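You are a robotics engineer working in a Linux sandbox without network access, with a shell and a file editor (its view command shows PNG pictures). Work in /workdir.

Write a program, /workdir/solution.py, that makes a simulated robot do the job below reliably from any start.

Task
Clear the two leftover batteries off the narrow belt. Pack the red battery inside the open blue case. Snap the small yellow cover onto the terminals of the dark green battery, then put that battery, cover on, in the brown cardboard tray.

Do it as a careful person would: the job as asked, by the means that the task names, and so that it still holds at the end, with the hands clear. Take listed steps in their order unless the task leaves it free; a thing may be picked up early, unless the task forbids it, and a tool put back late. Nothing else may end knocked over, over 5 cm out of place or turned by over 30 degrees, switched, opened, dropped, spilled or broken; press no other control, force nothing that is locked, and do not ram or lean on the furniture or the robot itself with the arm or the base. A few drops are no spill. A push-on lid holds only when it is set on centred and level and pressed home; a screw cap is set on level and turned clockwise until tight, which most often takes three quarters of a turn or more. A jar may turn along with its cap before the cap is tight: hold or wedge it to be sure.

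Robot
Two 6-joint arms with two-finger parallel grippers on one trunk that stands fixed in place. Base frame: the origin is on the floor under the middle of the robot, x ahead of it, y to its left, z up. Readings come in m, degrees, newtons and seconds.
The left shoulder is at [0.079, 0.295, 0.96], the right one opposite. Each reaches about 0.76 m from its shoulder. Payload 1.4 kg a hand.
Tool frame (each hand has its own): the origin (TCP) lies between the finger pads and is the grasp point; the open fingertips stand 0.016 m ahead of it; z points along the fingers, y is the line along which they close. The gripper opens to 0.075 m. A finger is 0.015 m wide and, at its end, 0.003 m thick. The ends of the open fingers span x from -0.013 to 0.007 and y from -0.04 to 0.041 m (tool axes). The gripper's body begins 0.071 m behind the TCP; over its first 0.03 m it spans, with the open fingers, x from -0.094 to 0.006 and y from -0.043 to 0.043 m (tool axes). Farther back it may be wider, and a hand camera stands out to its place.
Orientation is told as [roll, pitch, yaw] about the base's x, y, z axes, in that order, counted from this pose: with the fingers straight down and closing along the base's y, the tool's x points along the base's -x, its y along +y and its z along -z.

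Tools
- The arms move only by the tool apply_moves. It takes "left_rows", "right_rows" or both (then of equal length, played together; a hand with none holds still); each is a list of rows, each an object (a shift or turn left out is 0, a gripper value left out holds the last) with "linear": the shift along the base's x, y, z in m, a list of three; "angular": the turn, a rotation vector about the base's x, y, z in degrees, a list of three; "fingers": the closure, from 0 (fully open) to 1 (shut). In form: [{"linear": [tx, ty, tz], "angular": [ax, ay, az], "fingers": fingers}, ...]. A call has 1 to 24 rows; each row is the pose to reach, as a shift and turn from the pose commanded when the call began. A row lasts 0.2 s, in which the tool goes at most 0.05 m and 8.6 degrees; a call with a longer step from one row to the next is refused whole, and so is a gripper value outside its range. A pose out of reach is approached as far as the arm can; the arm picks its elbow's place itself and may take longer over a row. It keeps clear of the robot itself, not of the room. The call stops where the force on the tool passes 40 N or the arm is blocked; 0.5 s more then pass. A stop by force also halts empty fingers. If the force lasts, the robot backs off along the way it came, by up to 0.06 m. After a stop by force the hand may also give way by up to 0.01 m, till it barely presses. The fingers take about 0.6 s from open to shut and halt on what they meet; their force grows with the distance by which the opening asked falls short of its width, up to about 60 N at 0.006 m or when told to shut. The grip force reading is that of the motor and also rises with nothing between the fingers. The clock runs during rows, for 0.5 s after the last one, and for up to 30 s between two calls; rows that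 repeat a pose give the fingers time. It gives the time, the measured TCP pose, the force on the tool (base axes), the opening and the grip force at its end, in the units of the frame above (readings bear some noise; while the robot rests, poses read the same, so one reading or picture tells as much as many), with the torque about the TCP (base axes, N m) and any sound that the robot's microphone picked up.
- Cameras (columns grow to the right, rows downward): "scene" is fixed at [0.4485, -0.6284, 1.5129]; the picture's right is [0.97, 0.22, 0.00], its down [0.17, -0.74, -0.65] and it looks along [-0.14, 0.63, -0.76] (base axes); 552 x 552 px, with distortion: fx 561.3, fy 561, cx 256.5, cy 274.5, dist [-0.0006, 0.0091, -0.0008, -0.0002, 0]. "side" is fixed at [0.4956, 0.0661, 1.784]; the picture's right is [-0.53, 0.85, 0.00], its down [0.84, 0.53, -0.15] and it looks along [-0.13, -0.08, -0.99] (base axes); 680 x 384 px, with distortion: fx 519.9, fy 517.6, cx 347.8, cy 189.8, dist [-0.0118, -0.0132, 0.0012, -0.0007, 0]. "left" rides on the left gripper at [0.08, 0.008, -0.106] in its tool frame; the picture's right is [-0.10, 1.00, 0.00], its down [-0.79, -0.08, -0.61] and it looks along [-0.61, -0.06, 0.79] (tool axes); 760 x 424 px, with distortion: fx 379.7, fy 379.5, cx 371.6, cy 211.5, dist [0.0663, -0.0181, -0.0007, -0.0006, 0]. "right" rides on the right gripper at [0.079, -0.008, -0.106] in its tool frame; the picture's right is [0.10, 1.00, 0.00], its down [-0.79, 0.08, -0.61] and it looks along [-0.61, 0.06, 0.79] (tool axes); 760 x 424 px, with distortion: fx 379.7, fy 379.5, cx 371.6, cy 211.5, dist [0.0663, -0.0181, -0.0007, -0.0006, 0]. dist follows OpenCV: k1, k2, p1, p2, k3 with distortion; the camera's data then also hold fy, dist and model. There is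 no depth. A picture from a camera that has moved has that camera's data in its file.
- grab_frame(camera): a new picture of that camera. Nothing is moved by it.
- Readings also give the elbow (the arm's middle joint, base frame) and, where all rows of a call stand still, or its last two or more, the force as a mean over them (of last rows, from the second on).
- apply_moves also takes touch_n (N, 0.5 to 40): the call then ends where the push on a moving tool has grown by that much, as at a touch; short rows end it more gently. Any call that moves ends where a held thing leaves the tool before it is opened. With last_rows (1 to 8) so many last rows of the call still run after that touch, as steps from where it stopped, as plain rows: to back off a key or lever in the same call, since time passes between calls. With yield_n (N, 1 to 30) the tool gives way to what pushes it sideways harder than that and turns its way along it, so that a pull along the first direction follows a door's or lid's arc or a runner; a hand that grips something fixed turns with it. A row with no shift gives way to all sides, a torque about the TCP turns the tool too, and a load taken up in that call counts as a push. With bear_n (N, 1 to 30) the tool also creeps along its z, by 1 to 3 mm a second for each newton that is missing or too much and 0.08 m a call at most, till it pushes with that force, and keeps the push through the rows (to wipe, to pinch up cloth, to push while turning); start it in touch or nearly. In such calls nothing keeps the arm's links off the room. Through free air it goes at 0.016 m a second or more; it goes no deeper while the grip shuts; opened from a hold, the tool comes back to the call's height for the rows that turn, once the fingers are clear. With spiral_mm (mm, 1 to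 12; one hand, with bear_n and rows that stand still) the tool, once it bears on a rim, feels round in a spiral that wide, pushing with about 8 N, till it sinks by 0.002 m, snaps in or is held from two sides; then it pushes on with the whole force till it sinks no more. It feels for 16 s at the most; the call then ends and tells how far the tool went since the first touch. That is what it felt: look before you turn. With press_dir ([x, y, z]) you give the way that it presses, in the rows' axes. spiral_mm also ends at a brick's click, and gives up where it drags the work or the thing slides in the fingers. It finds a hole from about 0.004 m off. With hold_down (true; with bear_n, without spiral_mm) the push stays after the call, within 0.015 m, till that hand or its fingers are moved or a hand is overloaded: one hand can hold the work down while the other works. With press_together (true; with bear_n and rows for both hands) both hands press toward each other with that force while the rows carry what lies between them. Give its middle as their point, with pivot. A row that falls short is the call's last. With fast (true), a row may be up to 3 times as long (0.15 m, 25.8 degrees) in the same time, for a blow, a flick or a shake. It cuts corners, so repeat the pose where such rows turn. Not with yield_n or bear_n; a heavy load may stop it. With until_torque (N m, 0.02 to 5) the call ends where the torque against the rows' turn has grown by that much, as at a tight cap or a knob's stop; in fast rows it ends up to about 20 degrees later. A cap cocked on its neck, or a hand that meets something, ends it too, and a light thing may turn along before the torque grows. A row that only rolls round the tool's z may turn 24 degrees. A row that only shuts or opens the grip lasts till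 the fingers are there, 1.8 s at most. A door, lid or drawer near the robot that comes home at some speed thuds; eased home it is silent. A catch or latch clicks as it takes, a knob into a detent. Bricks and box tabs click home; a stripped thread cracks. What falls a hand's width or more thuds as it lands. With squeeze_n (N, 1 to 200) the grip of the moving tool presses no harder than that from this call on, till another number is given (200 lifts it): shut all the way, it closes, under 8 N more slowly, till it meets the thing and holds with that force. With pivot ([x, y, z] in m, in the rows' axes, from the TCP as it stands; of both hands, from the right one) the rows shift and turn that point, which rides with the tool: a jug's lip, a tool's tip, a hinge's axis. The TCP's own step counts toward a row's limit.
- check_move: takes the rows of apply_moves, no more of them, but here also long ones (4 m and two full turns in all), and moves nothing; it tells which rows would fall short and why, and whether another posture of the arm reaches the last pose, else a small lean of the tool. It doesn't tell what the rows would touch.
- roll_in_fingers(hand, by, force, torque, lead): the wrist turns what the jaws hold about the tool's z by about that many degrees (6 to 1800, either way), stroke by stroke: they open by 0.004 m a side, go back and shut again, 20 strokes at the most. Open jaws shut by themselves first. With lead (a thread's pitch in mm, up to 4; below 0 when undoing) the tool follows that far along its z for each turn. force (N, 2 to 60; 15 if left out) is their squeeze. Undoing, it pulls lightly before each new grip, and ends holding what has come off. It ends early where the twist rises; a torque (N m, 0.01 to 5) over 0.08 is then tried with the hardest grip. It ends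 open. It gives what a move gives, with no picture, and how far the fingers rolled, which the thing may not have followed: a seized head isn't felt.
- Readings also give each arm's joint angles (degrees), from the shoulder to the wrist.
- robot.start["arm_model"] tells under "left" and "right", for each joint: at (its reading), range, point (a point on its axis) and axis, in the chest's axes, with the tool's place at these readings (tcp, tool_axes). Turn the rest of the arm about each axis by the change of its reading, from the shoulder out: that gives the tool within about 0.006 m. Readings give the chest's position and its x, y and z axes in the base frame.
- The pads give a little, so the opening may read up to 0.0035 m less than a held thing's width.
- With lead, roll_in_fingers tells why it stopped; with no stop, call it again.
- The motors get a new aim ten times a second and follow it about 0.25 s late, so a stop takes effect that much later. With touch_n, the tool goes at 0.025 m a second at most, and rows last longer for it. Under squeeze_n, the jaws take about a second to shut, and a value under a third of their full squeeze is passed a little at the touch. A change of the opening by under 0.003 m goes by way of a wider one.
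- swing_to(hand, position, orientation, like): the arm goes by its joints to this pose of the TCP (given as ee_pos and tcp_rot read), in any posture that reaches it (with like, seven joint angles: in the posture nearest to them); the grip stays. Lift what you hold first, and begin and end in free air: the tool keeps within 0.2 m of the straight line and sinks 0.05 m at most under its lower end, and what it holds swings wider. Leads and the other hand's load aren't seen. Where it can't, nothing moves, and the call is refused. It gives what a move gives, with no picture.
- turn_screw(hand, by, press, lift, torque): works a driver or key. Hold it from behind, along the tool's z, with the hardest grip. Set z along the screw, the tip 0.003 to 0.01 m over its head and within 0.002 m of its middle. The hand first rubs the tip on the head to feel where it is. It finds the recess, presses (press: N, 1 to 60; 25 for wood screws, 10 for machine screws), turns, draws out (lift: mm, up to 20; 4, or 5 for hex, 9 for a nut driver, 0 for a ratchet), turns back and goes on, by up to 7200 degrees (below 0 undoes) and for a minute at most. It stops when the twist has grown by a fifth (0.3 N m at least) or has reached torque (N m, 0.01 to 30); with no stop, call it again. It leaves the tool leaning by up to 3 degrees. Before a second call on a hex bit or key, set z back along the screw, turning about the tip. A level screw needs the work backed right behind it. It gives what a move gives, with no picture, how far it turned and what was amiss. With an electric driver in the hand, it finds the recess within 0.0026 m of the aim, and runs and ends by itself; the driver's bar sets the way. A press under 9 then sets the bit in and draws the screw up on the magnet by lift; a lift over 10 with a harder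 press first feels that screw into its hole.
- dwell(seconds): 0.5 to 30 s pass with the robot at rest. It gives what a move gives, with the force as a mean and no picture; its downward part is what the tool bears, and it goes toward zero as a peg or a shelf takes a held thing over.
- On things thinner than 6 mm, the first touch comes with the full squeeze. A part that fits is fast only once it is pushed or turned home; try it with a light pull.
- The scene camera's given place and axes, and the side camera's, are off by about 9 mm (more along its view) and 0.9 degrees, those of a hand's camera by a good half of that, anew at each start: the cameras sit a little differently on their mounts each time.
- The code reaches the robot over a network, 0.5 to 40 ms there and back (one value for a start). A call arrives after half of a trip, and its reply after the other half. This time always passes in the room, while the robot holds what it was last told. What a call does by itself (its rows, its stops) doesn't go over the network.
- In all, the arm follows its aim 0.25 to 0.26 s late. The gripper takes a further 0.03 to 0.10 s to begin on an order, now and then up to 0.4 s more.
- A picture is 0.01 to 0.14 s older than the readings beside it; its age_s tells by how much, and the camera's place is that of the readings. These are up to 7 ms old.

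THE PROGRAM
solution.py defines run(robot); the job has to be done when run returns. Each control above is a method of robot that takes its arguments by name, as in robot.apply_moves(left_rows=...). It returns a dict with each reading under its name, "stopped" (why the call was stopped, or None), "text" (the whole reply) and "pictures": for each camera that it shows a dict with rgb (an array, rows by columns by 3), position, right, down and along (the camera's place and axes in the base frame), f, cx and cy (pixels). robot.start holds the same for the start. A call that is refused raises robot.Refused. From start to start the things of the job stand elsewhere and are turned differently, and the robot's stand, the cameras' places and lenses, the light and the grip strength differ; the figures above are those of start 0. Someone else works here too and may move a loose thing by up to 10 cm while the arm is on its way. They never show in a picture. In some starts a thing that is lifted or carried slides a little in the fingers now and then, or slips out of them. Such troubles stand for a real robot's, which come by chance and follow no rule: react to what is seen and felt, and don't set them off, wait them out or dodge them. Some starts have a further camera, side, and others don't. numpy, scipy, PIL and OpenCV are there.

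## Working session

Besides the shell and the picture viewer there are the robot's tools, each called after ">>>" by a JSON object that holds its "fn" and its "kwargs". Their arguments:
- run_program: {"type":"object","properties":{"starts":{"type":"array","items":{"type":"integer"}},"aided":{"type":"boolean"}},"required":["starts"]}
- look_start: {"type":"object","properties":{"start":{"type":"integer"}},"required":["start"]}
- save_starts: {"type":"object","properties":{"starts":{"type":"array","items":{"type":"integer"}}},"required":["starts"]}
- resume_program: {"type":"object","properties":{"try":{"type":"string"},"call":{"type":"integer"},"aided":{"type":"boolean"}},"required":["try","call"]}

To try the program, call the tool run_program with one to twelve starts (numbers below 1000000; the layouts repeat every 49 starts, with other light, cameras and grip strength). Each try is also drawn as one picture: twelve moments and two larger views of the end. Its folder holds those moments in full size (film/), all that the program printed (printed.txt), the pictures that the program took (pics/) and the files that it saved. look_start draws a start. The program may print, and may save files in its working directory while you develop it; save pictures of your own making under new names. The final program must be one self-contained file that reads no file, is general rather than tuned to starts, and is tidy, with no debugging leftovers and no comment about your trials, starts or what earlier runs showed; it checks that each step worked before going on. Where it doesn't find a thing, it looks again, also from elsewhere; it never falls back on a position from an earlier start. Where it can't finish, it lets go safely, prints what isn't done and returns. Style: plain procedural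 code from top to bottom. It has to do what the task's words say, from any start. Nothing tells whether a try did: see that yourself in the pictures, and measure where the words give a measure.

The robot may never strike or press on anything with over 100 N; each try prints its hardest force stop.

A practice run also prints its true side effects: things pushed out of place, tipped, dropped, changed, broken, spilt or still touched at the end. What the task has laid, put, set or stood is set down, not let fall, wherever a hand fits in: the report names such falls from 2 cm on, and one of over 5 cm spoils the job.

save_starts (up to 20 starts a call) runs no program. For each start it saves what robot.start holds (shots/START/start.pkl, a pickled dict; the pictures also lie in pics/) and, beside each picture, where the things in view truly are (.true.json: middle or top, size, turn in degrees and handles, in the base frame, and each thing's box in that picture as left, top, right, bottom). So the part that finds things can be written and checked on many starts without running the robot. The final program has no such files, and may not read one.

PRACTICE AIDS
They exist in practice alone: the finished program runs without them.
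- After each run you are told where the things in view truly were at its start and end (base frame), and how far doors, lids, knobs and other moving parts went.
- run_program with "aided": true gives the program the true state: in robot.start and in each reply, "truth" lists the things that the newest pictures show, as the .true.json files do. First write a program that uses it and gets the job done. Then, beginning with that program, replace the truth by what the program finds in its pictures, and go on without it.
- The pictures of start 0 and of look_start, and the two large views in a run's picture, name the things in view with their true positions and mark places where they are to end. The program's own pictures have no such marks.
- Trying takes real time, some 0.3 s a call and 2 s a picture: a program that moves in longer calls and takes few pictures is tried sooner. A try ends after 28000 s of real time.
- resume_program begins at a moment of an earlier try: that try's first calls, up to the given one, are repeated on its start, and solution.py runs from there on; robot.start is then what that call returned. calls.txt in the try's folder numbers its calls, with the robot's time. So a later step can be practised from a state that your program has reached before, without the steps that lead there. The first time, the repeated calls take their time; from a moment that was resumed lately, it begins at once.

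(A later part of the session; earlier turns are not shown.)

View /workdir/runs/069_start153967/film.png

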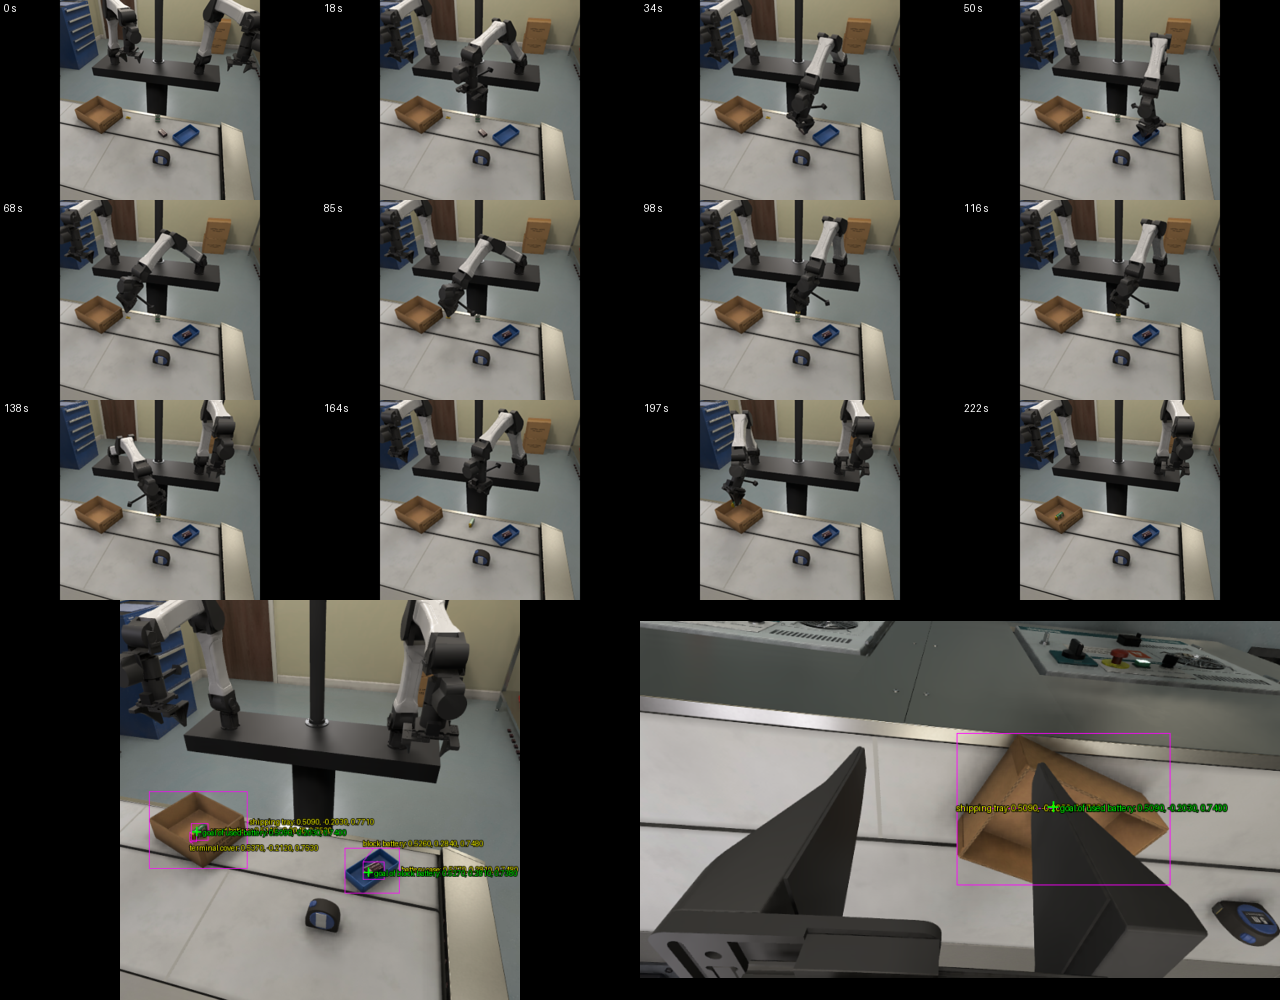

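>>> {"fn": "run_program", "kwargs": {"starts": [109404,760643,625198,513573,170517,609983,707708,835086,682550,127769,377036,100688]}}

```text
start 109404: the program ran to its end; ended at 214 s after 163 calls; force stops 0; side effects: none; picture: runs/070_start109404/film.png
truly, at the start (base frame, m): block battery middle [0.489, 0.166, 0.744], turned -77.0 degrees; blue battery case top [0.531, 0.269, 0.738], turned 114.0 degrees; used battery middle [0.606, -0.014, 0.759], turned 168.0 degrees; shipping tray top [0.55, -0.242, 0.74], turned 93.0 degrees; terminal cover middle [0.52, -0.1, 0.741], turned -90.0 degrees; shipping tray middle [0.55, -0.242, 0.771], turned 93.0 degrees; battery case middle [0.531, 0.269, 0.748], turned 114.0 degrees
truly, at the end (base frame, m): block battery middle [0.531, 0.267, 0.748], turned 30.0 degrees; blue battery case top [0.531, 0.269, 0.738], turned 114.0 degrees; used battery middle [0.547, -0.211, 0.764], turned -82.0 degrees; shipping tray top [0.55, -0.242, 0.74], turned 93.0 degrees; terminal cover middle [0.547, -0.211, 0.791], turned 98.0 degrees; battery case middle [0.531, 0.269, 0.748], turned 114.0 degrees; shipping tray middle [0.55, -0.242, 0.771], turned 93.0 degrees
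truly, parts that move: infeed mode selector turns from -35 (shut) to 35 (open) degrees: -35 at the start, -35 to -35 on the way, -35 at the end; infeed start button slides from 0 (shut) to 3 (open) mm: -0 at the start, -0 to -0 on the way, -0 at the end; infeed emergency stop slides from 0 (shut) to 6 (open) mm: 0 at the start, 0 to 0 on the way, 0 at the end; infeed main switch turns from 0 (shut) to 90 (open) degrees: 90 at the start, 90 to 90 on the way, 90 at the end

start 760643: the program ran to its end; ended at 160 s after 125 calls; force stops 0; side effects: none; picture: runs/070_start760643/film.png
truly, at the start (base frame, m): block battery middle [0.45, -0.006, 0.744], turned -138.0 degrees; blue battery case top [0.426, 0.221, 0.739], turned -130.0 degrees; used battery middle [0.519, -0.028, 0.759], turned -134.0 degrees; shipping tray top [0.449, -0.417, 0.74], turned -84.0 degrees; terminal cover middle [0.42, -0.15, 0.741], turned -90.0 degrees; battery case middle [0.426, 0.221, 0.749], turned -130.0 degrees; shipping tray middle [0.449, -0.417, 0.771], turned -84.0 degrees
truly, at the end (base frame, m): block battery middle [0.425, 0.223, 0.748], turned 142.0 degrees; blue battery case top [0.426, 0.221, 0.739], turned -130.0 degrees; used battery middle [0.45, -0.418, 0.764], turned 106.0 degrees; shipping tray top [0.449, -0.417, 0.74], turned -84.0 degrees; terminal cover middle [0.45, -0.418, 0.791], turned 106.0 degrees; shipping tray middle [0.449, -0.417, 0.771], turned -84.0 degrees; battery case middle [0.426, 0.221, 0.749], turned -130.0 degrees
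truly, parts that move: infeed start button slides from 0 (shut) to 3 (open) mm: -0 at the start, -0 to -0 on the way, -0 at the end; infeed mode selector turns from -35 (shut) to 35 (open) degrees: -35 at the start, -35 to -35 on the way, -35 at the end; infeed emergency stop slides from 0 (shut) to 6 (open) mm: 0 at the start, 0 to 0 on the way, 0 at the end; infeed main switch turns from 0 (shut) to 90 (open) degrees: 90 at the start, 90 to 90 on the way, 90 at the end

start 625198: the program ran to its end; ended at 204 s after 151 calls; force stops 0; side effects: none; picture: runs/070_start625198/film.png
truly, at the start (base frame, m): block battery middle [0.53, 0.015, 0.744], turned 35.0 degrees; blue battery case top [0.591, 0.18, 0.738], turned -13.0 degrees; used battery middle [0.579, -0.042, 0.759], turned 36.0 degrees; shipping tray top [0.543, -0.29, 0.74], turned -101.0 degrees; terminal cover middle [0.52, -0.15, 0.741], turned -90.0 degrees; shipping tray middle [0.543, -0.29, 0.771], turned -101.0 degrees; battery case middle [0.591, 0.18, 0.748], turned -13.0 degrees
truly, at the end (base frame, m): block battery middle [0.607, 0.175, 0.748], turned 86.0 degrees; blue battery case top [0.591, 0.18, 0.738], turned -13.0 degrees; used battery middle [0.544, -0.29, 0.764], turned 84.0 degrees; shipping tray top [0.543, -0.29, 0.74], turned -101.0 degrees; terminal cover middle [0.544, -0.29, 0.791], turned 84.0 degrees; shipping tray middle [0.543, -0.29, 0.771], turned -101.0 degrees; battery case middle [0.591, 0.18, 0.748], turned -13.0 degrees
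truly, parts that move: infeed mode selector turns from -35 (shut) to 35 (open) degrees: -35 at the start, -35 to -35 on the way, -35 at the end; infeed start button slides from 0 (shut) to 3 (open) mm: -0 at the start, -0 to -0 on the way, -0 at the end; infeed emergency stop slides from 0 (shut) to 6 (open) mm: 0 at the start, 0 to 0 on the way, 0 at the end; infeed main switch turns from 0 (shut) to 90 (open) degrees: 90 at the start, 90 to 90 on the way, 90 at the end

start 513573: the program ran to its end; ended at 165 s after 129 calls; force stops 0; side effects: none; picture: runs/070_start513573/film.png
truly, at the start (base frame, m): block battery middle [0.458, 0.106, 0.744], turned 128.0 degrees; blue battery case top [0.485, 0.248, 0.738], turned -116.0 degrees; used battery middle [0.451, 0.038, 0.759], turned -58.0 degrees; shipping tray top [0.449, -0.36, 0.739], turned -89.0 degrees; terminal cover middle [0.42, -0.1, 0.741], turned -90.0 degrees; shipping tray middle [0.449, -0.36, 0.77], turned -89.0 degrees; battery case middle [0.485, 0.248, 0.748], turned -116.0 degrees
truly, at the end (base frame, m): block battery middle [0.485, 0.249, 0.748], turned 152.0 degrees; blue battery case top [0.485, 0.248, 0.738], turned -116.0 degrees; used battery middle [0.45, -0.359, 0.764], turned -85.0 degrees; shipping tray top [0.449, -0.36, 0.739], turned -89.0 degrees; terminal cover middle [0.45, -0.359, 0.791], turned -84.0 degrees; shipping tray middle [0.449, -0.36, 0.77], turned -89.0 degrees; battery case middle [0.485, 0.248, 0.748], turned -116.0 degrees; tape measure middle [0.65, 0.155, 0.768], turned -90.0 degrees
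truly, parts that move: infeed mode selector turns from -35 (shut) to 35 (open) degrees: -35 at the start, -35 to -35 on the way, -35 at the end; infeed start button slides from 0 (shut) to 3 (open) mm: -0 at the start, -0 to -0 on the way, -0 at the end; infeed emergency stop slides from 0 (shut) to 6 (open) mm: 0 at the start, 0 to 0 on the way, 0 at the end

start 170517: the program ran to its end; ended at 204 s after 155 calls; force stops 0; side effects: none; picture: runs/070_start170517/film.png
truly, at the start (base frame, m): block battery middle [0.513, 0.189, 0.744], turned -160.0 degrees; blue battery case top [0.579, 0.353, 0.738], turned 122.0 degrees; used battery middle [0.485, 0.087, 0.759], turned -137.0 degrees; shipping tray top [0.561, -0.259, 0.739], turned 86.0 degrees; terminal cover middle [0.52, -0.05, 0.741], turned -90.0 degrees; shipping tray middle [0.561, -0.259, 0.77], turned 86.0 degrees; battery case middle [0.579, 0.353, 0.748], turned 122.0 degrees
truly, at the end (base frame, m): block battery middle [0.579, 0.354, 0.748], turned -140.0 degrees; blue battery case top [0.579, 0.353, 0.738], turned 122.0 degrees; used battery middle [0.563, -0.257, 0.763], turned -98.0 degrees; shipping tray top [0.561, -0.259, 0.739], turned 86.0 degrees; terminal cover middle [0.563, -0.257, 0.791], turned 82.0 degrees; shipping tray middle [0.561, -0.259, 0.77], turned 86.0 degrees; battery case middle [0.579, 0.353, 0.748], turned 122.0 degrees
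truly, parts that move: infeed mode selector turns from -35 (shut) to 35 (open) degrees: -35 at the start, -35 to -35 on the way, -35 at the end; infeed start button slides from 0 (shut) to 3 (open) mm: -0 at the start, -0 to -0 on the way, -0 at the end; infeed emergency stop slides from 0 (shut) to 6 (open) mm: 0 at the start, 0 to 0 on the way, 0 at the end

start 609983: the program ran to its end; ended at 168 s after 127 calls; force stops 0; side effects: none; picture: runs/070_start609983/film.png
truly, at the start (base frame, m): block battery middle [0.52, 0.006, 0.744], turned -146.0 degrees; blue battery case top [0.518, 0.28, 0.738], turned -134.0 degrees; used battery middle [0.436, 0.107, 0.759], turned 174.0 degrees; shipping tray top [0.503, -0.231, 0.74], turned 0.0 degrees; terminal cover middle [0.47, -0.1, 0.741], turned -90.0 degrees; shipping tray middle [0.503, -0.231, 0.771], turned 0.0 degrees; battery case middle [0.518, 0.28, 0.748], turned -134.0 degrees
truly, at the end (base frame, m): block battery middle [0.521, 0.281, 0.748], turned 140.0 degrees; blue battery case top [0.518, 0.28, 0.738], turned -134.0 degrees; used battery middle [0.504, -0.227, 0.764], turned -96.0 degrees; shipping tray top [0.503, -0.231, 0.74], turned 0.0 degrees; terminal cover middle [0.504, -0.227, 0.791], turned 84.0 degrees; shipping tray middle [0.503, -0.231, 0.771], turned 0.0 degrees; battery case middle [0.518, 0.28, 0.748], turned -134.0 degrees
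truly, parts that move: infeed start button slides from 0 (shut) to 3 (open) mm: -0 at the start, -0 to -0 on the way, -0 at the end; infeed mode selector turns from -35 (shut) to 35 (open) degrees: -35 at the start, -35 to -35 on the way, -35 at the end; infeed emergency stop slides from 0 (shut) to 6 (open) mm: 0 at the start, 0 to 0 on the way, 0 at the end; infeed main switch turns from 0 (shut) to 90 (open) degrees: 90 at the start, 90 to 90 on the way, 90 at the end

start 707708: the program ran to its end; ended at 178 s after 133 calls; force stops 0; side effects: none; picture: runs/070_start707708/film.png
truly, at the start (base frame, m): block battery middle [0.459, 0.109, 0.744], turned -84.0 degrees; blue battery case top [0.479, 0.252, 0.738], turned -80.0 degrees; used battery middle [0.463, 0.026, 0.759], turned -53.0 degrees; shipping tray top [0.512, -0.223, 0.74], turned 0.0 degrees; terminal cover middle [0.47, -0.1, 0.741], turned -90.0 degrees; shipping tray middle [0.512, -0.223, 0.771], turned 0.0 degrees; battery case middle [0.479, 0.252, 0.748], turned -80.0 degrees
truly, at the end (base frame, m): block battery middle [0.477, 0.271, 0.748], turned -173.0 degrees; blue battery case top [0.479, 0.252, 0.738], turned -80.0 degrees; used battery middle [0.509, -0.224, 0.764], turned 176.0 degrees; shipping tray top [0.512, -0.223, 0.74], turned 0.0 degrees; battery case middle [0.479, 0.252, 0.748], turned -80.0 degrees; terminal cover middle [0.509, -0.224, 0.791], turned 178.0 degrees; shipping tray middle [0.512, -0.223, 0.771], turned 0.0 degrees
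truly, parts that move: infeed mode selector turns from -35 (shut) to 35 (open) degrees: -35 at the start, -35 to -35 on the way, -35 at the end; infeed start button slides from 0 (shut) to 3 (open) mm: -0 at the start, -0 to -0 on the way, -0 at the end; infeed emergency stop slides from 0 (shut) to 6 (open) mm: 0 at the start, 0 to 0 on the way, 0 at the end; infeed main switch turns from 0 (shut) to 90 (open) degrees: 90 at the start, 90 to 90 on the way, 90 at the end
Setback: the red battery is not where it was

start 835086: the program ran to its end; ended at 238 s after 178 calls; force stops 0; side effects: none; picture: runs/070_start835086/film.png
truly, at the start (base frame, m): block battery middle [0.593, 0.119, 0.744], turned -137.0 degrees; blue battery case top [0.524, 0.277, 0.739], turned 149.0 degrees; used battery middle [0.485, -0.018, 0.759], turned 65.0 degrees; shipping tray top [0.57, -0.361, 0.74], turned 106.0 degrees; terminal cover middle [0.52, -0.15, 0.741], turned -90.0 degrees; battery case middle [0.524, 0.277, 0.749], turned 149.0 degrees; shipping tray middle [0.57, -0.361, 0.771], turned 106.0 degrees
truly, at the end (base frame, m): block battery middle [0.538, 0.27, 0.748], turned -126.0 degrees; blue battery case top [0.524, 0.277, 0.739], turned 149.0 degrees; used battery middle [0.559, -0.334, 0.764], turned 25.0 degrees; shipping tray top [0.57, -0.361, 0.739], turned 106.0 degrees; terminal cover middle [0.559, -0.334, 0.791], turned -155.0 degrees; battery case middle [0.524, 0.277, 0.749], turned 149.0 degrees; shipping tray middle [0.57, -0.361, 0.77], turned 106.0 degrees
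truly, parts that move: infeed mode selector turns from -35 (shut) to 35 (open) degrees: -35 at the start, -35 to -35 on the way, -35 at the end; infeed start button slides from 0 (shut) to 3 (open) mm: -0 at the start, -0 to -0 on the way, -0 at the end; infeed emergency stop slides from 0 (shut) to 6 (open) mm: 0 at the start, 0 to 0 on the way, 0 at the end; infeed main switch turns from 0 (shut) to 90 (open) degrees: 90 at the start, 90 to 90 on the way, 90 at the end
Setback: the red battery is not where it was
Setback: stopped in row 1 (left hand): the held thing left the tool; the commanded pose is now the measured one

start 682550: the program ran to its end; ended at 202 s after 165 calls; force stops 0; side effects: none; picture: runs/070_start682550/film.png
truly, at the start (base frame, m): block battery middle [0.541, 0.229, 0.744], turned 150.0 degrees; blue battery case top [0.533, 0.338, 0.738], turned 143.0 degrees; used battery middle [0.536, -0.042, 0.759], turned 123.0 degrees; shipping tray top [0.514, -0.326, 0.74], turned 64.0 degrees; terminal cover middle [0.47, -0.05, 0.741], turned -90.0 degrees; shipping tray middle [0.514, -0.326, 0.771], turned 64.0 degrees; battery case middle [0.533, 0.338, 0.748], turned 143.0 degrees
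truly, at the end (base frame, m): block battery middle [0.532, 0.338, 0.748], turned -136.0 degrees; blue battery case top [0.533, 0.338, 0.738], turned 143.0 degrees; used battery middle [0.514, -0.325, 0.764], turned -114.0 degrees; shipping tray top [0.514, -0.326, 0.74], turned 64.0 degrees; terminal cover middle [0.515, -0.325, 0.791], turned -115.0 degrees; shipping tray middle [0.514, -0.326, 0.771], turned 64.0 degrees; battery case middle [0.533, 0.338, 0.748], turned 143.0 degrees
truly, parts that move: infeed mode selector turns from -35 (shut) to 35 (open) degrees: -35 at the start, -35 to -35 on the way, -35 at the end; infeed start button slides from 0 (shut) to 3 (open) mm: -0 at the start, -0 to -0 on the way, -0 at the end; infeed emergency stop slides from 0 (shut) to 6 (open) mm: 0 at the start, 0 to 0 on the way, 0 at the end

start 127769: the program ran to its end; ended at 150 s after 118 calls; force stops 0; side effects: none; picture: runs/070_start127769/film.png
truly, at the start (base frame, m): block battery middle [0.531, -0.025, 0.744], turned -12.0 degrees; blue battery case top [0.502, 0.207, 0.738], turned -101.0 degrees; used battery middle [0.435, -0.032, 0.759], turned 46.0 degrees; shipping tray top [0.533, -0.336, 0.739], turned 85.0 degrees; terminal cover middle [0.47, -0.15, 0.741], turned -90.0 degrees; shipping tray middle [0.533, -0.336, 0.77], turned 85.0 degrees; battery case middle [0.502, 0.207, 0.748], turned -101.0 degrees
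truly, at the end (base frame, m): block battery middle [0.504, 0.204, 0.748], turned -3.0 degrees; blue battery case top [0.502, 0.207, 0.738], turned -101.0 degrees; used battery middle [0.533, -0.34, 0.763], turned -98.0 degrees; shipping tray top [0.533, -0.336, 0.739], turned 85.0 degrees; terminal cover middle [0.533, -0.34, 0.791], turned 82.0 degrees; shipping tray middle [0.533, -0.336, 0.77], turned 85.0 degrees; battery case middle [0.502, 0.207, 0.748], turned -101.0 degrees
truly, parts that move: infeed start button slides from 0 (shut) to 3 (open) mm: -0 at the start, -0 to -0 on the way, -0 at the end; infeed mode selector turns from -35 (shut) to 35 (open) degrees: -35 at the start, -35 to -35 on the way, -35 at the end; infeed emergency stop slides from 0 (shut) to 6 (open) mm: 0 at the start, 0 to 0 on the way, 0 at the end

start 377036: the program ran to its end; ended at 211 s after 168 calls; force stops 0; side effects: none; picture: runs/070_start377036/film.png
truly, at the start (base frame, m): block battery middle [0.505, 0.16, 0.744], turned 8.0 degrees; blue battery case top [0.595, 0.246, 0.738], turned 9.0 degrees; used battery middle [0.525, -0.029, 0.759], turned -78.0 degrees; shipping tray top [0.575, -0.304, 0.739], turned 179.0 degrees; terminal cover middle [0.52, -0.15, 0.741], turned -90.0 degrees; shipping tray middle [0.575, -0.304, 0.77], turned 179.0 degrees
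truly, at the end (base frame, m): block battery middle [0.594, 0.248, 0.748], turned -80.0 degrees; blue battery case top [0.595, 0.246, 0.738], turned 9.0 degrees; used battery middle [0.547, -0.304, 0.763], turned 178.0 degrees; shipping tray top [0.575, -0.304, 0.739], turned 179.0 degrees; terminal cover middle [0.547, -0.304, 0.791], turned 177.0 degrees; shipping tray middle [0.575, -0.304, 0.77], turned 179.0 degrees; battery case middle [0.595, 0.246, 0.748], turned 9.0 degrees
truly, parts that move: infeed mode selector turns from -35 (shut) to 35 (open) degrees: -35 at the start, -35 to -35 on the way, -35 at the end; infeed start button slides from 0 (shut) to 3 (open) mm: -0 at the start, -0 to -0 on the way, -0 at the end; infeed emergency stop slides from 0 (shut) to 6 (open) mm: 0 at the start, 0 to 0 on the way, 0 at the end; infeed main switch turns from 0 (shut) to 90 (open) degrees: 90 at the start, 90 to 90 on the way, 90 at the end

start 100688: the program ran to its end; ended at 197 s after 155 calls; force stops 0; side effects: none; picture: runs/070_start100688/film.png
truly, at the start (base frame, m): block battery middle [0.423, -0.031, 0.744], turned 131.0 degrees; blue battery case top [0.43, 0.134, 0.738], turned 73.0 degrees; used battery middle [0.5, -0.05, 0.759], turned -30.0 degrees; shipping tray top [0.459, -0.312, 0.74], turned -103.0 degrees; shipping tray middle [0.459, -0.312, 0.771], turned -103.0 degrees; terminal cover middle [0.42, -0.15, 0.741], turned -90.0 degrees; battery case middle [0.43, 0.134, 0.748], turned 73.0 degrees; tape measure middle [0.65, 0.088, 0.768], turned -90.0 degrees
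truly, at the end (base frame, m): block battery middle [0.43, 0.135, 0.748], turned 158.0 degrees; blue battery case top [0.43, 0.134, 0.738], turned 73.0 degrees; used battery middle [0.461, -0.312, 0.764], turned 79.0 degrees; shipping tray top [0.459, -0.312, 0.74], turned -103.0 degrees; terminal cover middle [0.461, -0.312, 0.791], turned -100.0 degrees; shipping tray middle [0.459, -0.312, 0.771], turned -103.0 degrees; battery case middle [0.43, 0.134, 0.748], turned 73.0 degrees
truly, parts that move: infeed start button slides from 0 (shut) to 3 (open) mm: -0 at the start, -0 to -0 on the way, -0 at the end; infeed mode selector turns from -35 (shut) to 35 (open) degrees: -35 at the start, -35 to -35 on the way, -35 at the end; infeed emergency stop slides from 0 (shut) to 6 (open) mm: 0 at the start, 0 to 0 on the way, 0 at the end; infeed main switch turns from 0 (shut) to 90 (open) degrees: 90 at the start, 90 to 90 on the way, 90 at the end
Setback: stopped in row 10 (left hand): the held thing left the tool; the commanded pose is now the measured one
```

View /workdir/runs/070_start835086/film.png

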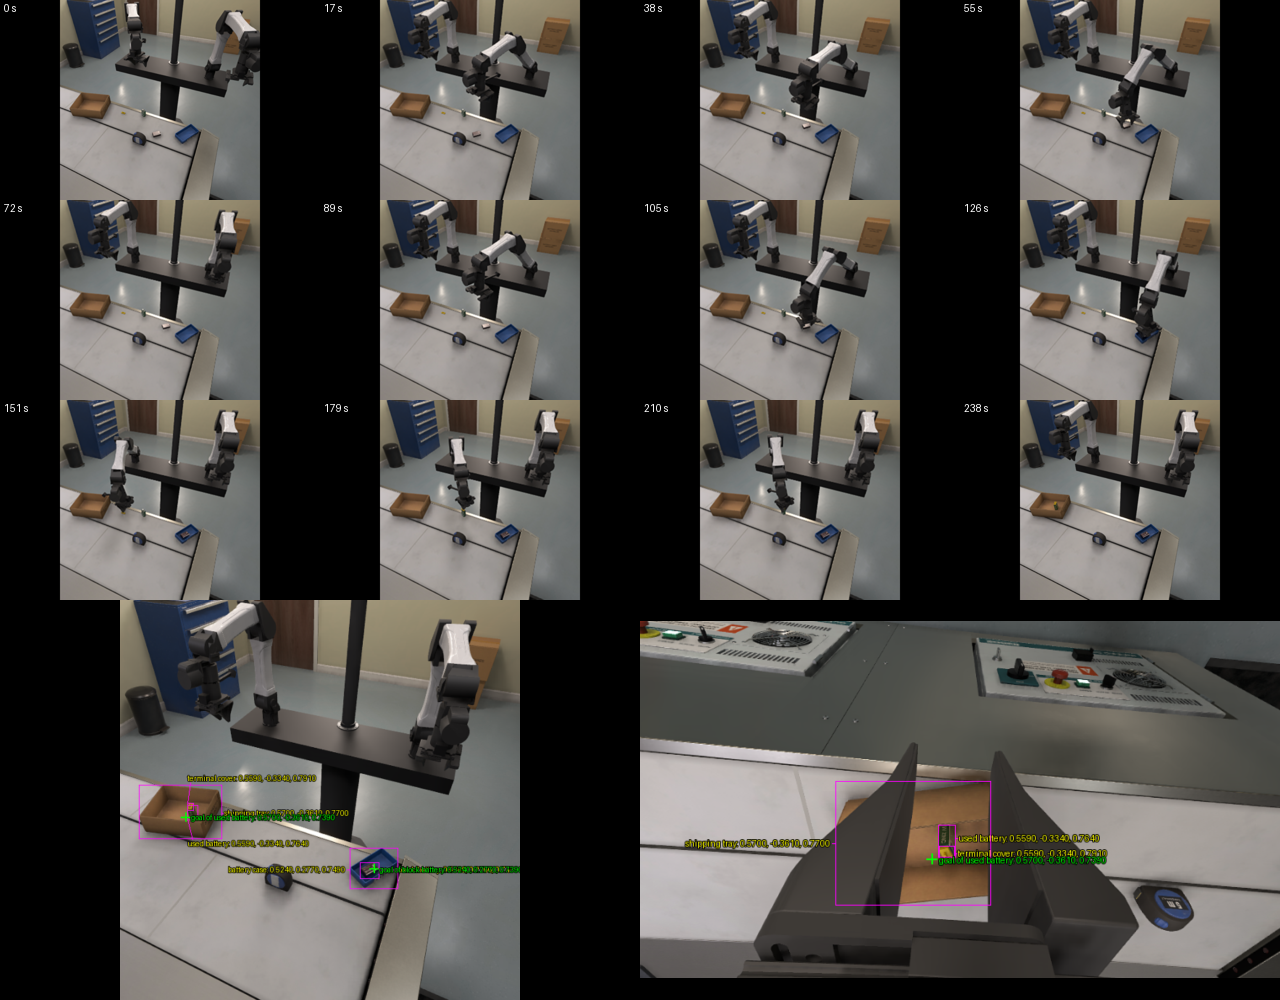

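View /workdir/runs/070_start100688/film.png

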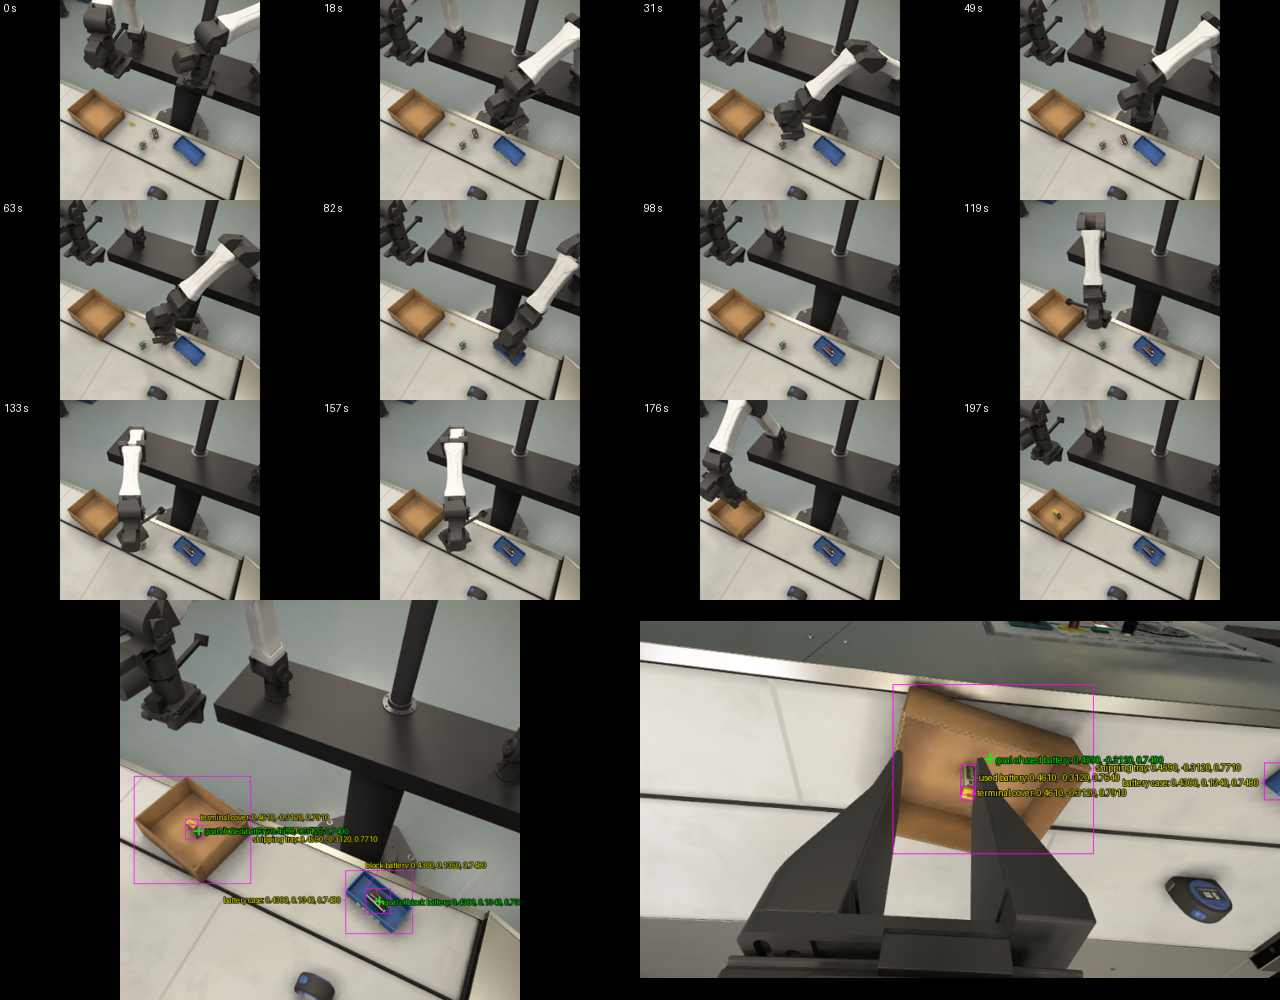

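```bash
cd /workdir; for d in runs/069_* runs/070_*; do if [ -s $d/printed.txt ]; then echo "$d: $(cat $d/printed.txt | tr '\n' '|')"; fi; done; grep -n -i "left the tool" runs/070_start835086/calls.txt runs/070_start100688/calls.txt runs/069_start153967/calls.txt | cut -c1-250; ls runs/070_start100688
```

```text
runs/069_start153967: Setback: stopped in row 9 (right hand): the held thing left the tool; the commanded pose is now the measured one|
runs/069_start212484: Setback: the red battery is not where it was|
runs/070_start100688: Setback: stopped in row 10 (left hand): the held thing left the tool; the commanded pose is now the measured one|
runs/070_start707708: Setback: the red battery is not where it was|
runs/070_start835086: Setback: the red battery is not where it was|Setback: stopped in row 1 (left hand): the held thing left the tool; the commanded pose is now the measured one|
calls.txt
film
film.png
pics
printed.txt
solution.py
```

```bash
cd /workdir; sed -n 1,420p solution.py
```

```text
"""Pack the red battery in its case, cap the green battery and stand it in the tray.

The hand cameras find each thing by colour and fit its outline. One Kalman filter turns these
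fits into the things' poses and the arms' own errors. Poses are 4 x 4 matrices in the base frame,
in metres and radians.
"""
import re

import cv2
import numpy as np
from numpy.linalg import inv, norm
from scipy.ndimage import distance_transform_edt, gaussian_filter1d, map_coordinates
from scipy.spatial.distance import cdist
from scipy.spatial.transform import Rotation

MM = 0.001
DEG = np.pi / 180
X, Y, Z = np.eye(3)
HANDS = ("left", "right")


# ---------------------------------------------------------------- geometry

def shift(vector):
    vector = np.asarray(vector, float)
    pose = np.tile(np.eye(4), vector.shape[:-1] + (1, 1))
    pose[..., :3, 3] = vector
    return pose


def turn(axis, angle=1.0):
    vector = np.asarray(axis, float) * np.asarray(angle, float)[..., None]
    pose = np.tile(np.eye(4), vector.shape[:-1] + (1, 1))
    pose[..., :3, :3] = Rotation.from_rotvec(vector.reshape(-1, 3)).as_matrix().reshape(vector.shape + (3,))
    return pose


def carried(pose, points):
    """Points given in the frame of a pose, told in the frame that the pose stands in."""
    return points @ np.swapaxes(pose[..., :3, :3], -1, -2) + pose[..., None, :3, 3]


def nudged(pose, step):
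    """A pose turned about its own origin by step[:3] and shifted by step[3:]."""
    origin = pose[..., :3, 3]
    return shift(origin + step[..., 3:]) @ turn(step[..., :3]) @ shift(-origin) @ pose


def difference(pose, start):
    """The step that nudges start into pose."""
    spin = pose[..., :3, :3] @ np.swapaxes(start[..., :3, :3], -1, -2)
    spin = Rotation.from_matrix(spin.reshape(-1, 3, 3)).as_rotvec().reshape(spin.shape[:-1])
    return np.concatenate([spin, pose[..., :3, 3] - start[..., :3, 3]], -1)


def raised(pose, height):
    return shift(Z * height) @ pose


def prism(length, width, low, high, radius=0.0):
    """The corners of an upright box with rounded sides, from measures in mm."""
    corners = []
    for quarter, (sx, sy) in enumerate([(1, 1), (-1, 1), (-1, -1), (1, -1)]):
        for angle in (quarter + np.linspace(0, 1, 4 if radius else 1)) * np.pi / 2:
            x = sx * (length / 2 - radius) + radius * np.cos(angle)
            y = sy * (width / 2 - radius) + radius * np.sin(angle)
            corners += [(x, y, low), (x, y, high)]
    return np.array(corners) * MM


def grid(*axes):
    return np.stack(np.meshgrid(*axes, indexing="ij"), -1).reshape(-1, len(axes))


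# ---------------------------------------------------------------- the workplace

BELT_Z = 0.735
BELT_NAP = 1.6 * MM             # the belt's surface hides this much of what stands on it
ROOM_CORNER, ROOM_CELLS, CELL = np.array([0.3, -0.63, BELT_Z]), (170, 400), 3 * MM
CLUTTER_HEIGHT = 70 * MM        # assumed for anything on the belts that is no part of the job

# Convex parts about each thing's middle. "gap" is the dark slit behind the narrow belt.
SHAPE = {
    "tray": [prism(200.3, 159.9, -35, 35.4)],
    "case": [prism(128, 65.6, -13, 13, 4.4)],
    "gap": [prism(8.2, 760, 0, 0)],
    "green": [prism(25.45, 16.5, -24, 21.4, 1), prism(22, 9, 21.4, 24.4, 4)],
    "cover": [prism(26.3, 13.75, -6, -1), prism(15, 2.7, -1, 5.9)],
    "red": [prism(25.5, 17.7, -22.25, 22.25, 1.2)],
}
# Half the inner length and width of each container, and the thickness of its floor.
INSIDE = {"case": (np.array([60, 29]) * MM, 3 * MM), "tray": (np.array([94, 74]) * MM, 4.5 * MM)}
WORDS = {"tray": "tray", "case": "case", "gap": "belt's edge", "green": "green battery", "cover": "cover",
         "red": "red battery"}
HOME = {"red": "case", "green": "tray"}
NEEDS = {"red": {"red", "case", "gap"}, "green": {"green", "cover", "tray", "gap"}}     # for the work on a battery
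SEAT = shift(27.4 * MM * Z)     # the cover's place on the green battery
UPRIGHT, FLAT, ON_EDGE, TIPPED = np.eye(4), turn(X, 90 * DEG), turn(Y, 90 * DEG), turn(X, 129 * DEG)
YAWS = turn(Z, np.arange(0, 360, 15) * DEG)
# The ways in which each thing can lie, the usual one first.
RESTS = {
    "tray": [UPRIGHT], "case": [UPRIGHT], "gap": [UPRIGHT], "cover": [UPRIGHT, TIPPED, TIPPED.T, FLAT, FLAT.T],
    "green": [UPRIGHT, FLAT, ON_EDGE], "red": [FLAT, ON_EDGE, UPRIGHT],
}
SAFE_LEAN = {"cover": 47 * DEG, "green": 5 * DEG, "red": 30 * DEG}  # from which a thing settles on its usual side
# The mix of red, green and blue that falls off at a thing's rim, how far outside the true rim
# that shows (pixels), and how true to its shape the thing is.
RIM = {
    "fingers": ((-0.33, -0.34, -0.33), 0.0, 0.05 * MM),
    "tray": ((0.5, 0, -1), 0.1, 0.6 * MM),
    "case": ((-1, 0, 0.35), 0.25, 0.3 * MM),
    "gap": ((-0.33, -0.34, -0.33), 0.13, 0.4 * MM),
    "cover": ((0.18, 0.18, -1), -0.08, 0.06 * MM),
    "green": ((-1, 0.3, 0), 0.12, 0.1 * MM),
    "red": ((0, -0.5, -0.5), 0.0, 0.7 * MM),
}
# The same for the cover against anything darker than the belt, and for the red battery against the case.
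DARK_RIM = dict(RIM, cover=((0, 1, -1), 0.0, 0.1 * MM), red=((0.9, 0, -1), 0.0, 1.0 * MM))


def resting(name, poses, floor):
    """The same poses, lifted or lowered till the thing stands on the floor."""
    lowest = carried(poses, np.vstack(SHAPE[name]))[..., 2].min(-1)
    return shift(Z * (floor - lowest)[..., None]) @ poses


# ---------------------------------------------------------------- the arms

SHOULDER = {"left": np.array([0.06, 0.3, 0.96]), "right": np.array([0.06, -0.3, 0.96])}
UPPER_ARM, FOREARM, WRIST_DROP = 0.264, np.array([0.245, 0, 0.06]), 0.074
LINKS = [(0 * Z, Z), (0.02 * X, Y), (UPPER_ARM * Z, Y), (FOREARM, Y), (-WRIST_DROP * Z, X), (0 * Z, Z)]
FINGERS_DOWN = turn(Y, np.pi)
WRIST_TO_TOOL = FINGERS_DOWN @ shift([0.044, 0, 0.1663])
STIFFNESS = np.array([80, 80, 80, 10, 10, 10])  # of the joints, in N m a radian
FRICTION_LAG = np.array([0.2, 0.85, 0.45, 0.25, 0.35, 0.3]) * DEG    # how far a joint trails its command
DROOP = np.array([0, 0.25, 0, 0, 0, 0]) * DEG
CAMERA = np.array([80, 0, -106]) * MM
FULL_OPENING = 75 * MM
# A finger's outline as its camera sees it: x, y beyond the pad, z in the tool frame.
FINGER = np.array([[6.88, 24.71, -53.47], [6.62, 7.51, -11.61], [6.55, 2.65, 16.26], [5.82, 0.01, 15.37],
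                   [-4.36, 0.03, 15.38], [-17.1, 0.05, 1.27], [-52.64, 2.49, -37.72]]) * MM


def frames(hand, joints):
    """The poses of the six joints and, last, of the tool."""
    poses = [shift(SHOULDER[hand])]
    for index, (offset, axis) in enumerate(LINKS):
        poses.append(poses[-1] @ shift(offset) @ turn(axis, joints[..., index]))
    return poses[1:] + [poses[-1] @ WRIST_TO_TOOL]


def joints_for(hand, tool):
    """The joint angles, elbow up, for tool poses. Beyond reach the arm comes out stretched."""
    wrist = tool @ inv(WRIST_TO_TOOL)
    x, y, z = np.moveaxis(wrist[..., :3, 3] - SHOULDER[hand], -1, 0)
    swivel = np.arctan2(y, x)
    axes = turn(Z, -swivel) @ wrist
    pitch = np.arctan2(axes[..., 0, 2], axes[..., 2, 2])
    lean = -np.arcsin(np.clip(axes[..., 1, 2], -1, 1))
    roll = np.arctan2(axes[..., 1, 0], axes[..., 1, 1])
    out = np.hypot(x, y) - LINKS[1][0][0] + WRIST_DROP * np.sin(pitch)
    up = z + WRIST_DROP * np.cos(pitch)
    fore = norm(FOREARM)
    bend = np.arccos(np.clip((out**2 + up**2 - UPPER_ARM**2 - fore**2) / (2 * UPPER_ARM * fore), -1, 1))
    shoulder = np.arctan2(out, up) - np.arctan2(fore * np.sin(bend), UPPER_ARM + fore * np.cos(bend))
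    elbow = bend - np.arctan2(FOREARM[0], FOREARM[2])
    return np.stack([swivel, shoulder, elbow, pitch - shoulder - elbow, lean, roll], -1)


def torques(poses, point, force):
    """The torque about each joint of a force that acts at a point."""
    return np.array([pose[:3, :3] @ axis @ np.cross(point - pose[:3, 3], force)
                     for pose, (_, axis) in zip(poses, LINKS)])


def own_weight(poses):
    """Roughly the torques with which the arm's own weight bends its joints."""
    total = np.zeros(6)
    for link, mass in [(1, 1.5), (2, 1.0), (3, 0.7), (5, 0.7)]:
        middle = (poses[link][:3, 3] + poses[link + 1][:3, 3]) / 2
        total[:link + 1] += torques(poses, middle, -9.8 * mass * Z)[:link + 1]
    return total


# ---------------------------------------------------------------- what is known

# Each unknown is six numbers: errors of the joints, or a step away from a pose in ANCHOR.
ARM_DOUBT = {
    "offset": np.full(6, 2.2 * DEG),
    "backlash": np.array([0.05, 0.03, 0.03, 0.03, 0.05, 0.05]) * DEG,
    "sag": np.array([0, 0.15, 0.3, 1.0, 1.0, 0]) * DEG,
    "play": np.array([0.04, 0.04, 0.04, 0.08, 0.08, 0.1]) * DEG,
    "stand": np.r_[0.2 * DEG, 0.2 * DEG, 0, 3 * MM, 3 * MM, 6 * MM],
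    "mount": np.r_[np.full(3, 0.35 * DEG), np.full(3, 3.5 * MM)],
}
BACKLASH = np.array([0.14, 0.03, 0.03, 0.03, 0.03, 0.03]) * DEG
# How far a thing may shift in the fingers between two looks.
SLIDE = {name: np.r_[np.array([0.2, twist, 0.2]) * DEG, np.array([out / 2, 0.1, out]) * MM]
         for name, twist, out in [("cover", 0.3, 0.2), ("green", 1.5, 1.8), ("red", 1.5, 1.5)]}
SEAT_DOUBT = np.r_[2 * DEG, 2 * DEG, 3 * DEG, 0.7 * MM, 0.7 * MM, 0.5 * MM]
UNKNOWNS = [(hand, part) for hand in HANDS for part in ARM_DOUBT] + list(SHAPE)
SLOT = {key: slice(6 * index, 6 * index + 6) for index, key in enumerate(UNKNOWNS)}

MEAN = np.zeros(6 * len(SLOT))
COVARIANCE = np.zeros((len(MEAN), len(MEAN)))
ANCHOR = {}     # thing: its pose in the frame of its holder
HOLDER = {}     # thing: the hand or the thing that holds it, or None
FOUND = set()   # the things whose place is not in doubt
FALLEN = set()  # the things that have slipped out and have not been set down since
ARM = {}        # hand: its latest readings and commands
CLICKS = []     # each "snap" of the cover going on, and each "pop" of its coming off
UPSETS = []     # what has gone against expectation since the last survey
UNSEEN = []     # the thing sought in each search that was in vain
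CLUTTER = np.zeros(ROOM_CELLS)  # above zero where the belt has looked covered by something unknown


def forget(key, doubt):
    slot = SLOT[key]
    MEAN[slot] = COVARIANCE[slot, :] = COVARIANCE[:, slot] = 0
    loosen(key, doubt)


def loosen(key, doubt):
    COVARIANCE[SLOT[key], SLOT[key]] += np.diag(np.square(doubt))


def snapshot():
    return MEAN.copy(), COVARIANCE.copy(), dict(ANCHOR), dict(HOLDER)


def restore(known):
    MEAN[:], COVARIANCE[:] = known[:2]
    for table, content in zip((ANCHOR, HOLDER), known[2:]):
        table.clear()
        table.update(content)


def spread(tilt, yaw, across, height):
    """Standard deviations of a pose, from degrees and mm."""
    return np.array([tilt * DEG, tilt * DEG, yaw * DEG, across * MM, across * MM, height * MM])


def believe(name, pose, doubt, holder=None):
    """Start afresh on a thing, which stands at this pose or is held there."""
    HOLDER[name] = holder
    ANCHOR[name] = inv(pose_of(holder)) @ pose
    forget(name, doubt)


def read_pose(reply, hand):
    spin = Rotation.from_euler("xyz", reply[hand + "_tcp_rot"], degrees=True).as_rotvec()
    return shift(reply[hand + "_ee_pos"]) @ turn(spin) @ FINGERS_DOWN


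def take_readings(reply):
    CLICKS.extend(re.findall("snap|pop", str(reply.get("heard"))))
    for hand, arm in ARM.items():
        joints = joints_for(hand, read_pose(reply, hand))
        moved = joints - arm["joints"]
        arm["slack"] = np.clip(arm["slack"] + moved / (0.15 * DEG), -1, 1)
        arm["weight"] = own_weight(frames(hand, joints))
        arm["joints"], arm["opening"] = joints, reply[hand + "_opening"]
        loosen((hand, "offset"), ARM_DOUBT["play"] * np.sqrt(norm(moved)))


def begin(start):
    for table in (ANCHOR, HOLDER, FOUND, FALLEN, ARM, CLICKS, UPSETS, UNSEEN):
        table.clear()
    CLUTTER[:] = 0
    for hand in HANDS:
        tool, picture = read_pose(start, hand), start["pictures"][hand]
        camera = shift(picture["position"])
        camera[:3, :3] = np.transpose([picture["right"], picture["down"], picture["along"]])
        camera = nudged(tool, difference(camera, tool))
        ARM[hand] = {"aim": joints_for(hand, tool), "joints": joints_for(hand, tool), "slack": np.zeros(6),
                     "mount": inv(tool) @ camera, "tints": [], "dim": False, "stopped": False}
        for part, doubt in ARM_DOUBT.items():
            forget((hand, part), doubt)
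        MEAN[SLOT[hand, "backlash"]] = BACKLASH
    take_readings(start)


def joint_errors(hand, mean=MEAN):
    offset, backlash, sag, play = (mean[..., SLOT[hand, part]] for part in ("offset", "backlash", "sag", "play"))
    return offset + play + sag * ARM[hand]["weight"] - backlash * ARM[hand]["slack"]


def stand_error(hand, mean=MEAN):
    return nudged(shift(SHOULDER[hand]), mean[..., SLOT[hand, "stand"]]) @ shift(-SHOULDER[hand])


def tool_pose(hand, mean=MEAN):
    """Where the tool truly is, as against where its motors read it."""
    return stand_error(hand, mean) @ frames(hand, ARM[hand]["joints"] + joint_errors(hand, mean))[-1]


def camera_pose(hand, mean=MEAN):
    return tool_pose(hand, mean) @ nudged(ARM[hand]["mount"], mean[..., SLOT[hand, "mount"]])


def pose_of(name, mean=MEAN):
    """The pose of a thing or a hand; None stands for the base."""
    if name not in SHAPE:
        return tool_pose(name, mean) if name else np.eye(4)
    return pose_of(HOLDER[name], mean) @ nudged(ANCHOR[name], mean[..., SLOT[name]])


def load(holder):
    """All that a hand or a thing carries."""
    return [item for name in HOLDER if HOLDER[name] == holder for item in [name] + load(name)]


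def corners_of(name):
    """The corners of a thing and of all that it carries."""
    return np.vstack([carried(pose_of(item), part) for item in [name] + load(name) for part in SHAPE[item]])


def levelled(name, upward=None, lean=0.0):
    """A thing's turn once it has tipped onto the nearest side, or till an axis of it leans this much from upward."""
    pose = pose_of(name)
    if upward is None:
        upward = max([side * rest[2, :3] for rest in RESTS[name] for side in (1, -1)], key=pose[2, :3].dot)
    upward = pose[:3, :3] @ upward
    axis = np.cross(upward, Z)
    return turn(axis / (norm(axis) + 1e-12), np.arctan2(norm(axis), upward[2]) - lean) @ shift(-pose[:3, 3]) @ pose


def toppled(name):
    """Whether a thing lies on another side than its usual one."""
    return abs(pose_of(name)[2, :3] @ RESTS[name][0][2, :3]) < np.cos(20 * DEG)


def propped(name, pose):
    """Whether a thing at this pose leans on something or lies on a rim."""
    level = max(abs(pose[2, :3] @ rest[2, :3]) for rest in RESTS[name]) > np.cos(18 * DEG)
    return not level or pose[2, 3] > resting(name, pose, BELT_Z + 13 * MM)[2, 3]


def snapped():
    return CLICKS[-1:] == ["snap"]


def capped():
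    return snapped() and HOLDER.get("cover") == "green"


def expected(hand, name, mean=MEAN):
    """A thing's pose in a hand's camera, and how it changes with each unknown."""
    means = mean + np.vstack([0 * mean, 1e-6 * np.eye(len(mean))])
    poses = inv(camera_pose(hand, means)) @ pose_of(hand if name == "fingers" else name, means)
    return poses[0], difference(poses[1:], poses[0]).T / 1e-6


def fuse(hand, name, sighting, limit):
    """Take a sighting into the filter, unless it is more surprising than the limit."""
    change = np.zeros_like(MEAN)
    weight, slope = sighting["weight"], sighting["slope"]
    for _ in range(3):
        pose, effect = expected(hand, name, MEAN + change)
        cross = COVARIANCE @ effect.T
        damping = inv(np.eye(6) + weight @ effect @ cross)
        miss = difference(pose, sighting["pose"]) - effect @ change
        pull = damping @ (weight @ miss + slope)
        change = -cross @ pull
    miss = miss + effect @ change
    surprise = pull @ effect @ cross @ pull + miss @ weight @ miss + 2 * slope @ miss
    if surprise > limit:
        return False
    MEAN[:] += change
    narrowed = COVARIANCE - cross @ damping @ weight @ cross.T
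    COVARIANCE[:] = (narrowed + narrowed.T) / 2
    return True


# ---------------------------------------------------------------- seeing

FAR_OFF = 0.38      # a sighting from farther away than this does not overrule a known place


def project(view, points):
    """The pixels of points that are given in the camera's frame."""
    depth = np.maximum(points[..., 2], 0.01)
    x, y = points[..., 0] / depth, points[..., 1] / depth
    k1, k2, p1, p2, k3 = view["dist"]
    r2 = np.minimum(x * x + y * y, 2)
    swell = 1 + r2 * (k1 + r2 * (k2 + r2 * k3)) + 2 * (p1 * y + p2 * x)
    return np.stack([view["f"] * (x * swell + p2 * r2) + view["cx"],
                     view["fy"] * (y * swell + p1 * r2) + view["cy"]], -1)


def sample(image, pixels, order=0):
    return map_coordinates(image, [pixels[..., 1], pixels[..., 0]], order=order)


def shrunk(mask, margin):
    return cv2.erode(np.uint8(mask), np.ones((2 * margin + 1,) * 2, np.uint8)) > 0


def silhouette(view, pose, parts, margin=0):
    """The pixels that convex parts cover, at a pose in the camera's frame."""
    mask = np.zeros(view["rgb"].shape[:2], np.uint8)
    for part in parts:
        pixels = np.clip(project(view, carried(pose, part)), -9999, 9999)
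        cv2.fillConvexPoly(mask, cv2.convexHull(pixels.round().astype(np.int32)), 1)
    return ~shrunk(mask == 0, margin)


def finger_outlines(opening):
    return [(FINGER + Y * opening / 2) * [1, side, 1] for side in (1, -1)]


def past_the_hand(view):
    """The pixels that the hand does not hide."""
    parts = []
    for finger in finger_outlines(ARM[view["hand"]]["opening"]):
        parts += [finger[1:], np.vstack([finger[[0, 1, 6]], finger[[0, 6]] - 0.02 * Z])]
    parts += [prism(100, 200, -75, -71) - 46 * MM * X, prism(100, 110, -75, -61) - 43 * MM * X]
    return ~silhouette(view, expected(view["hand"], "fingers")[0], parts, 3)
```

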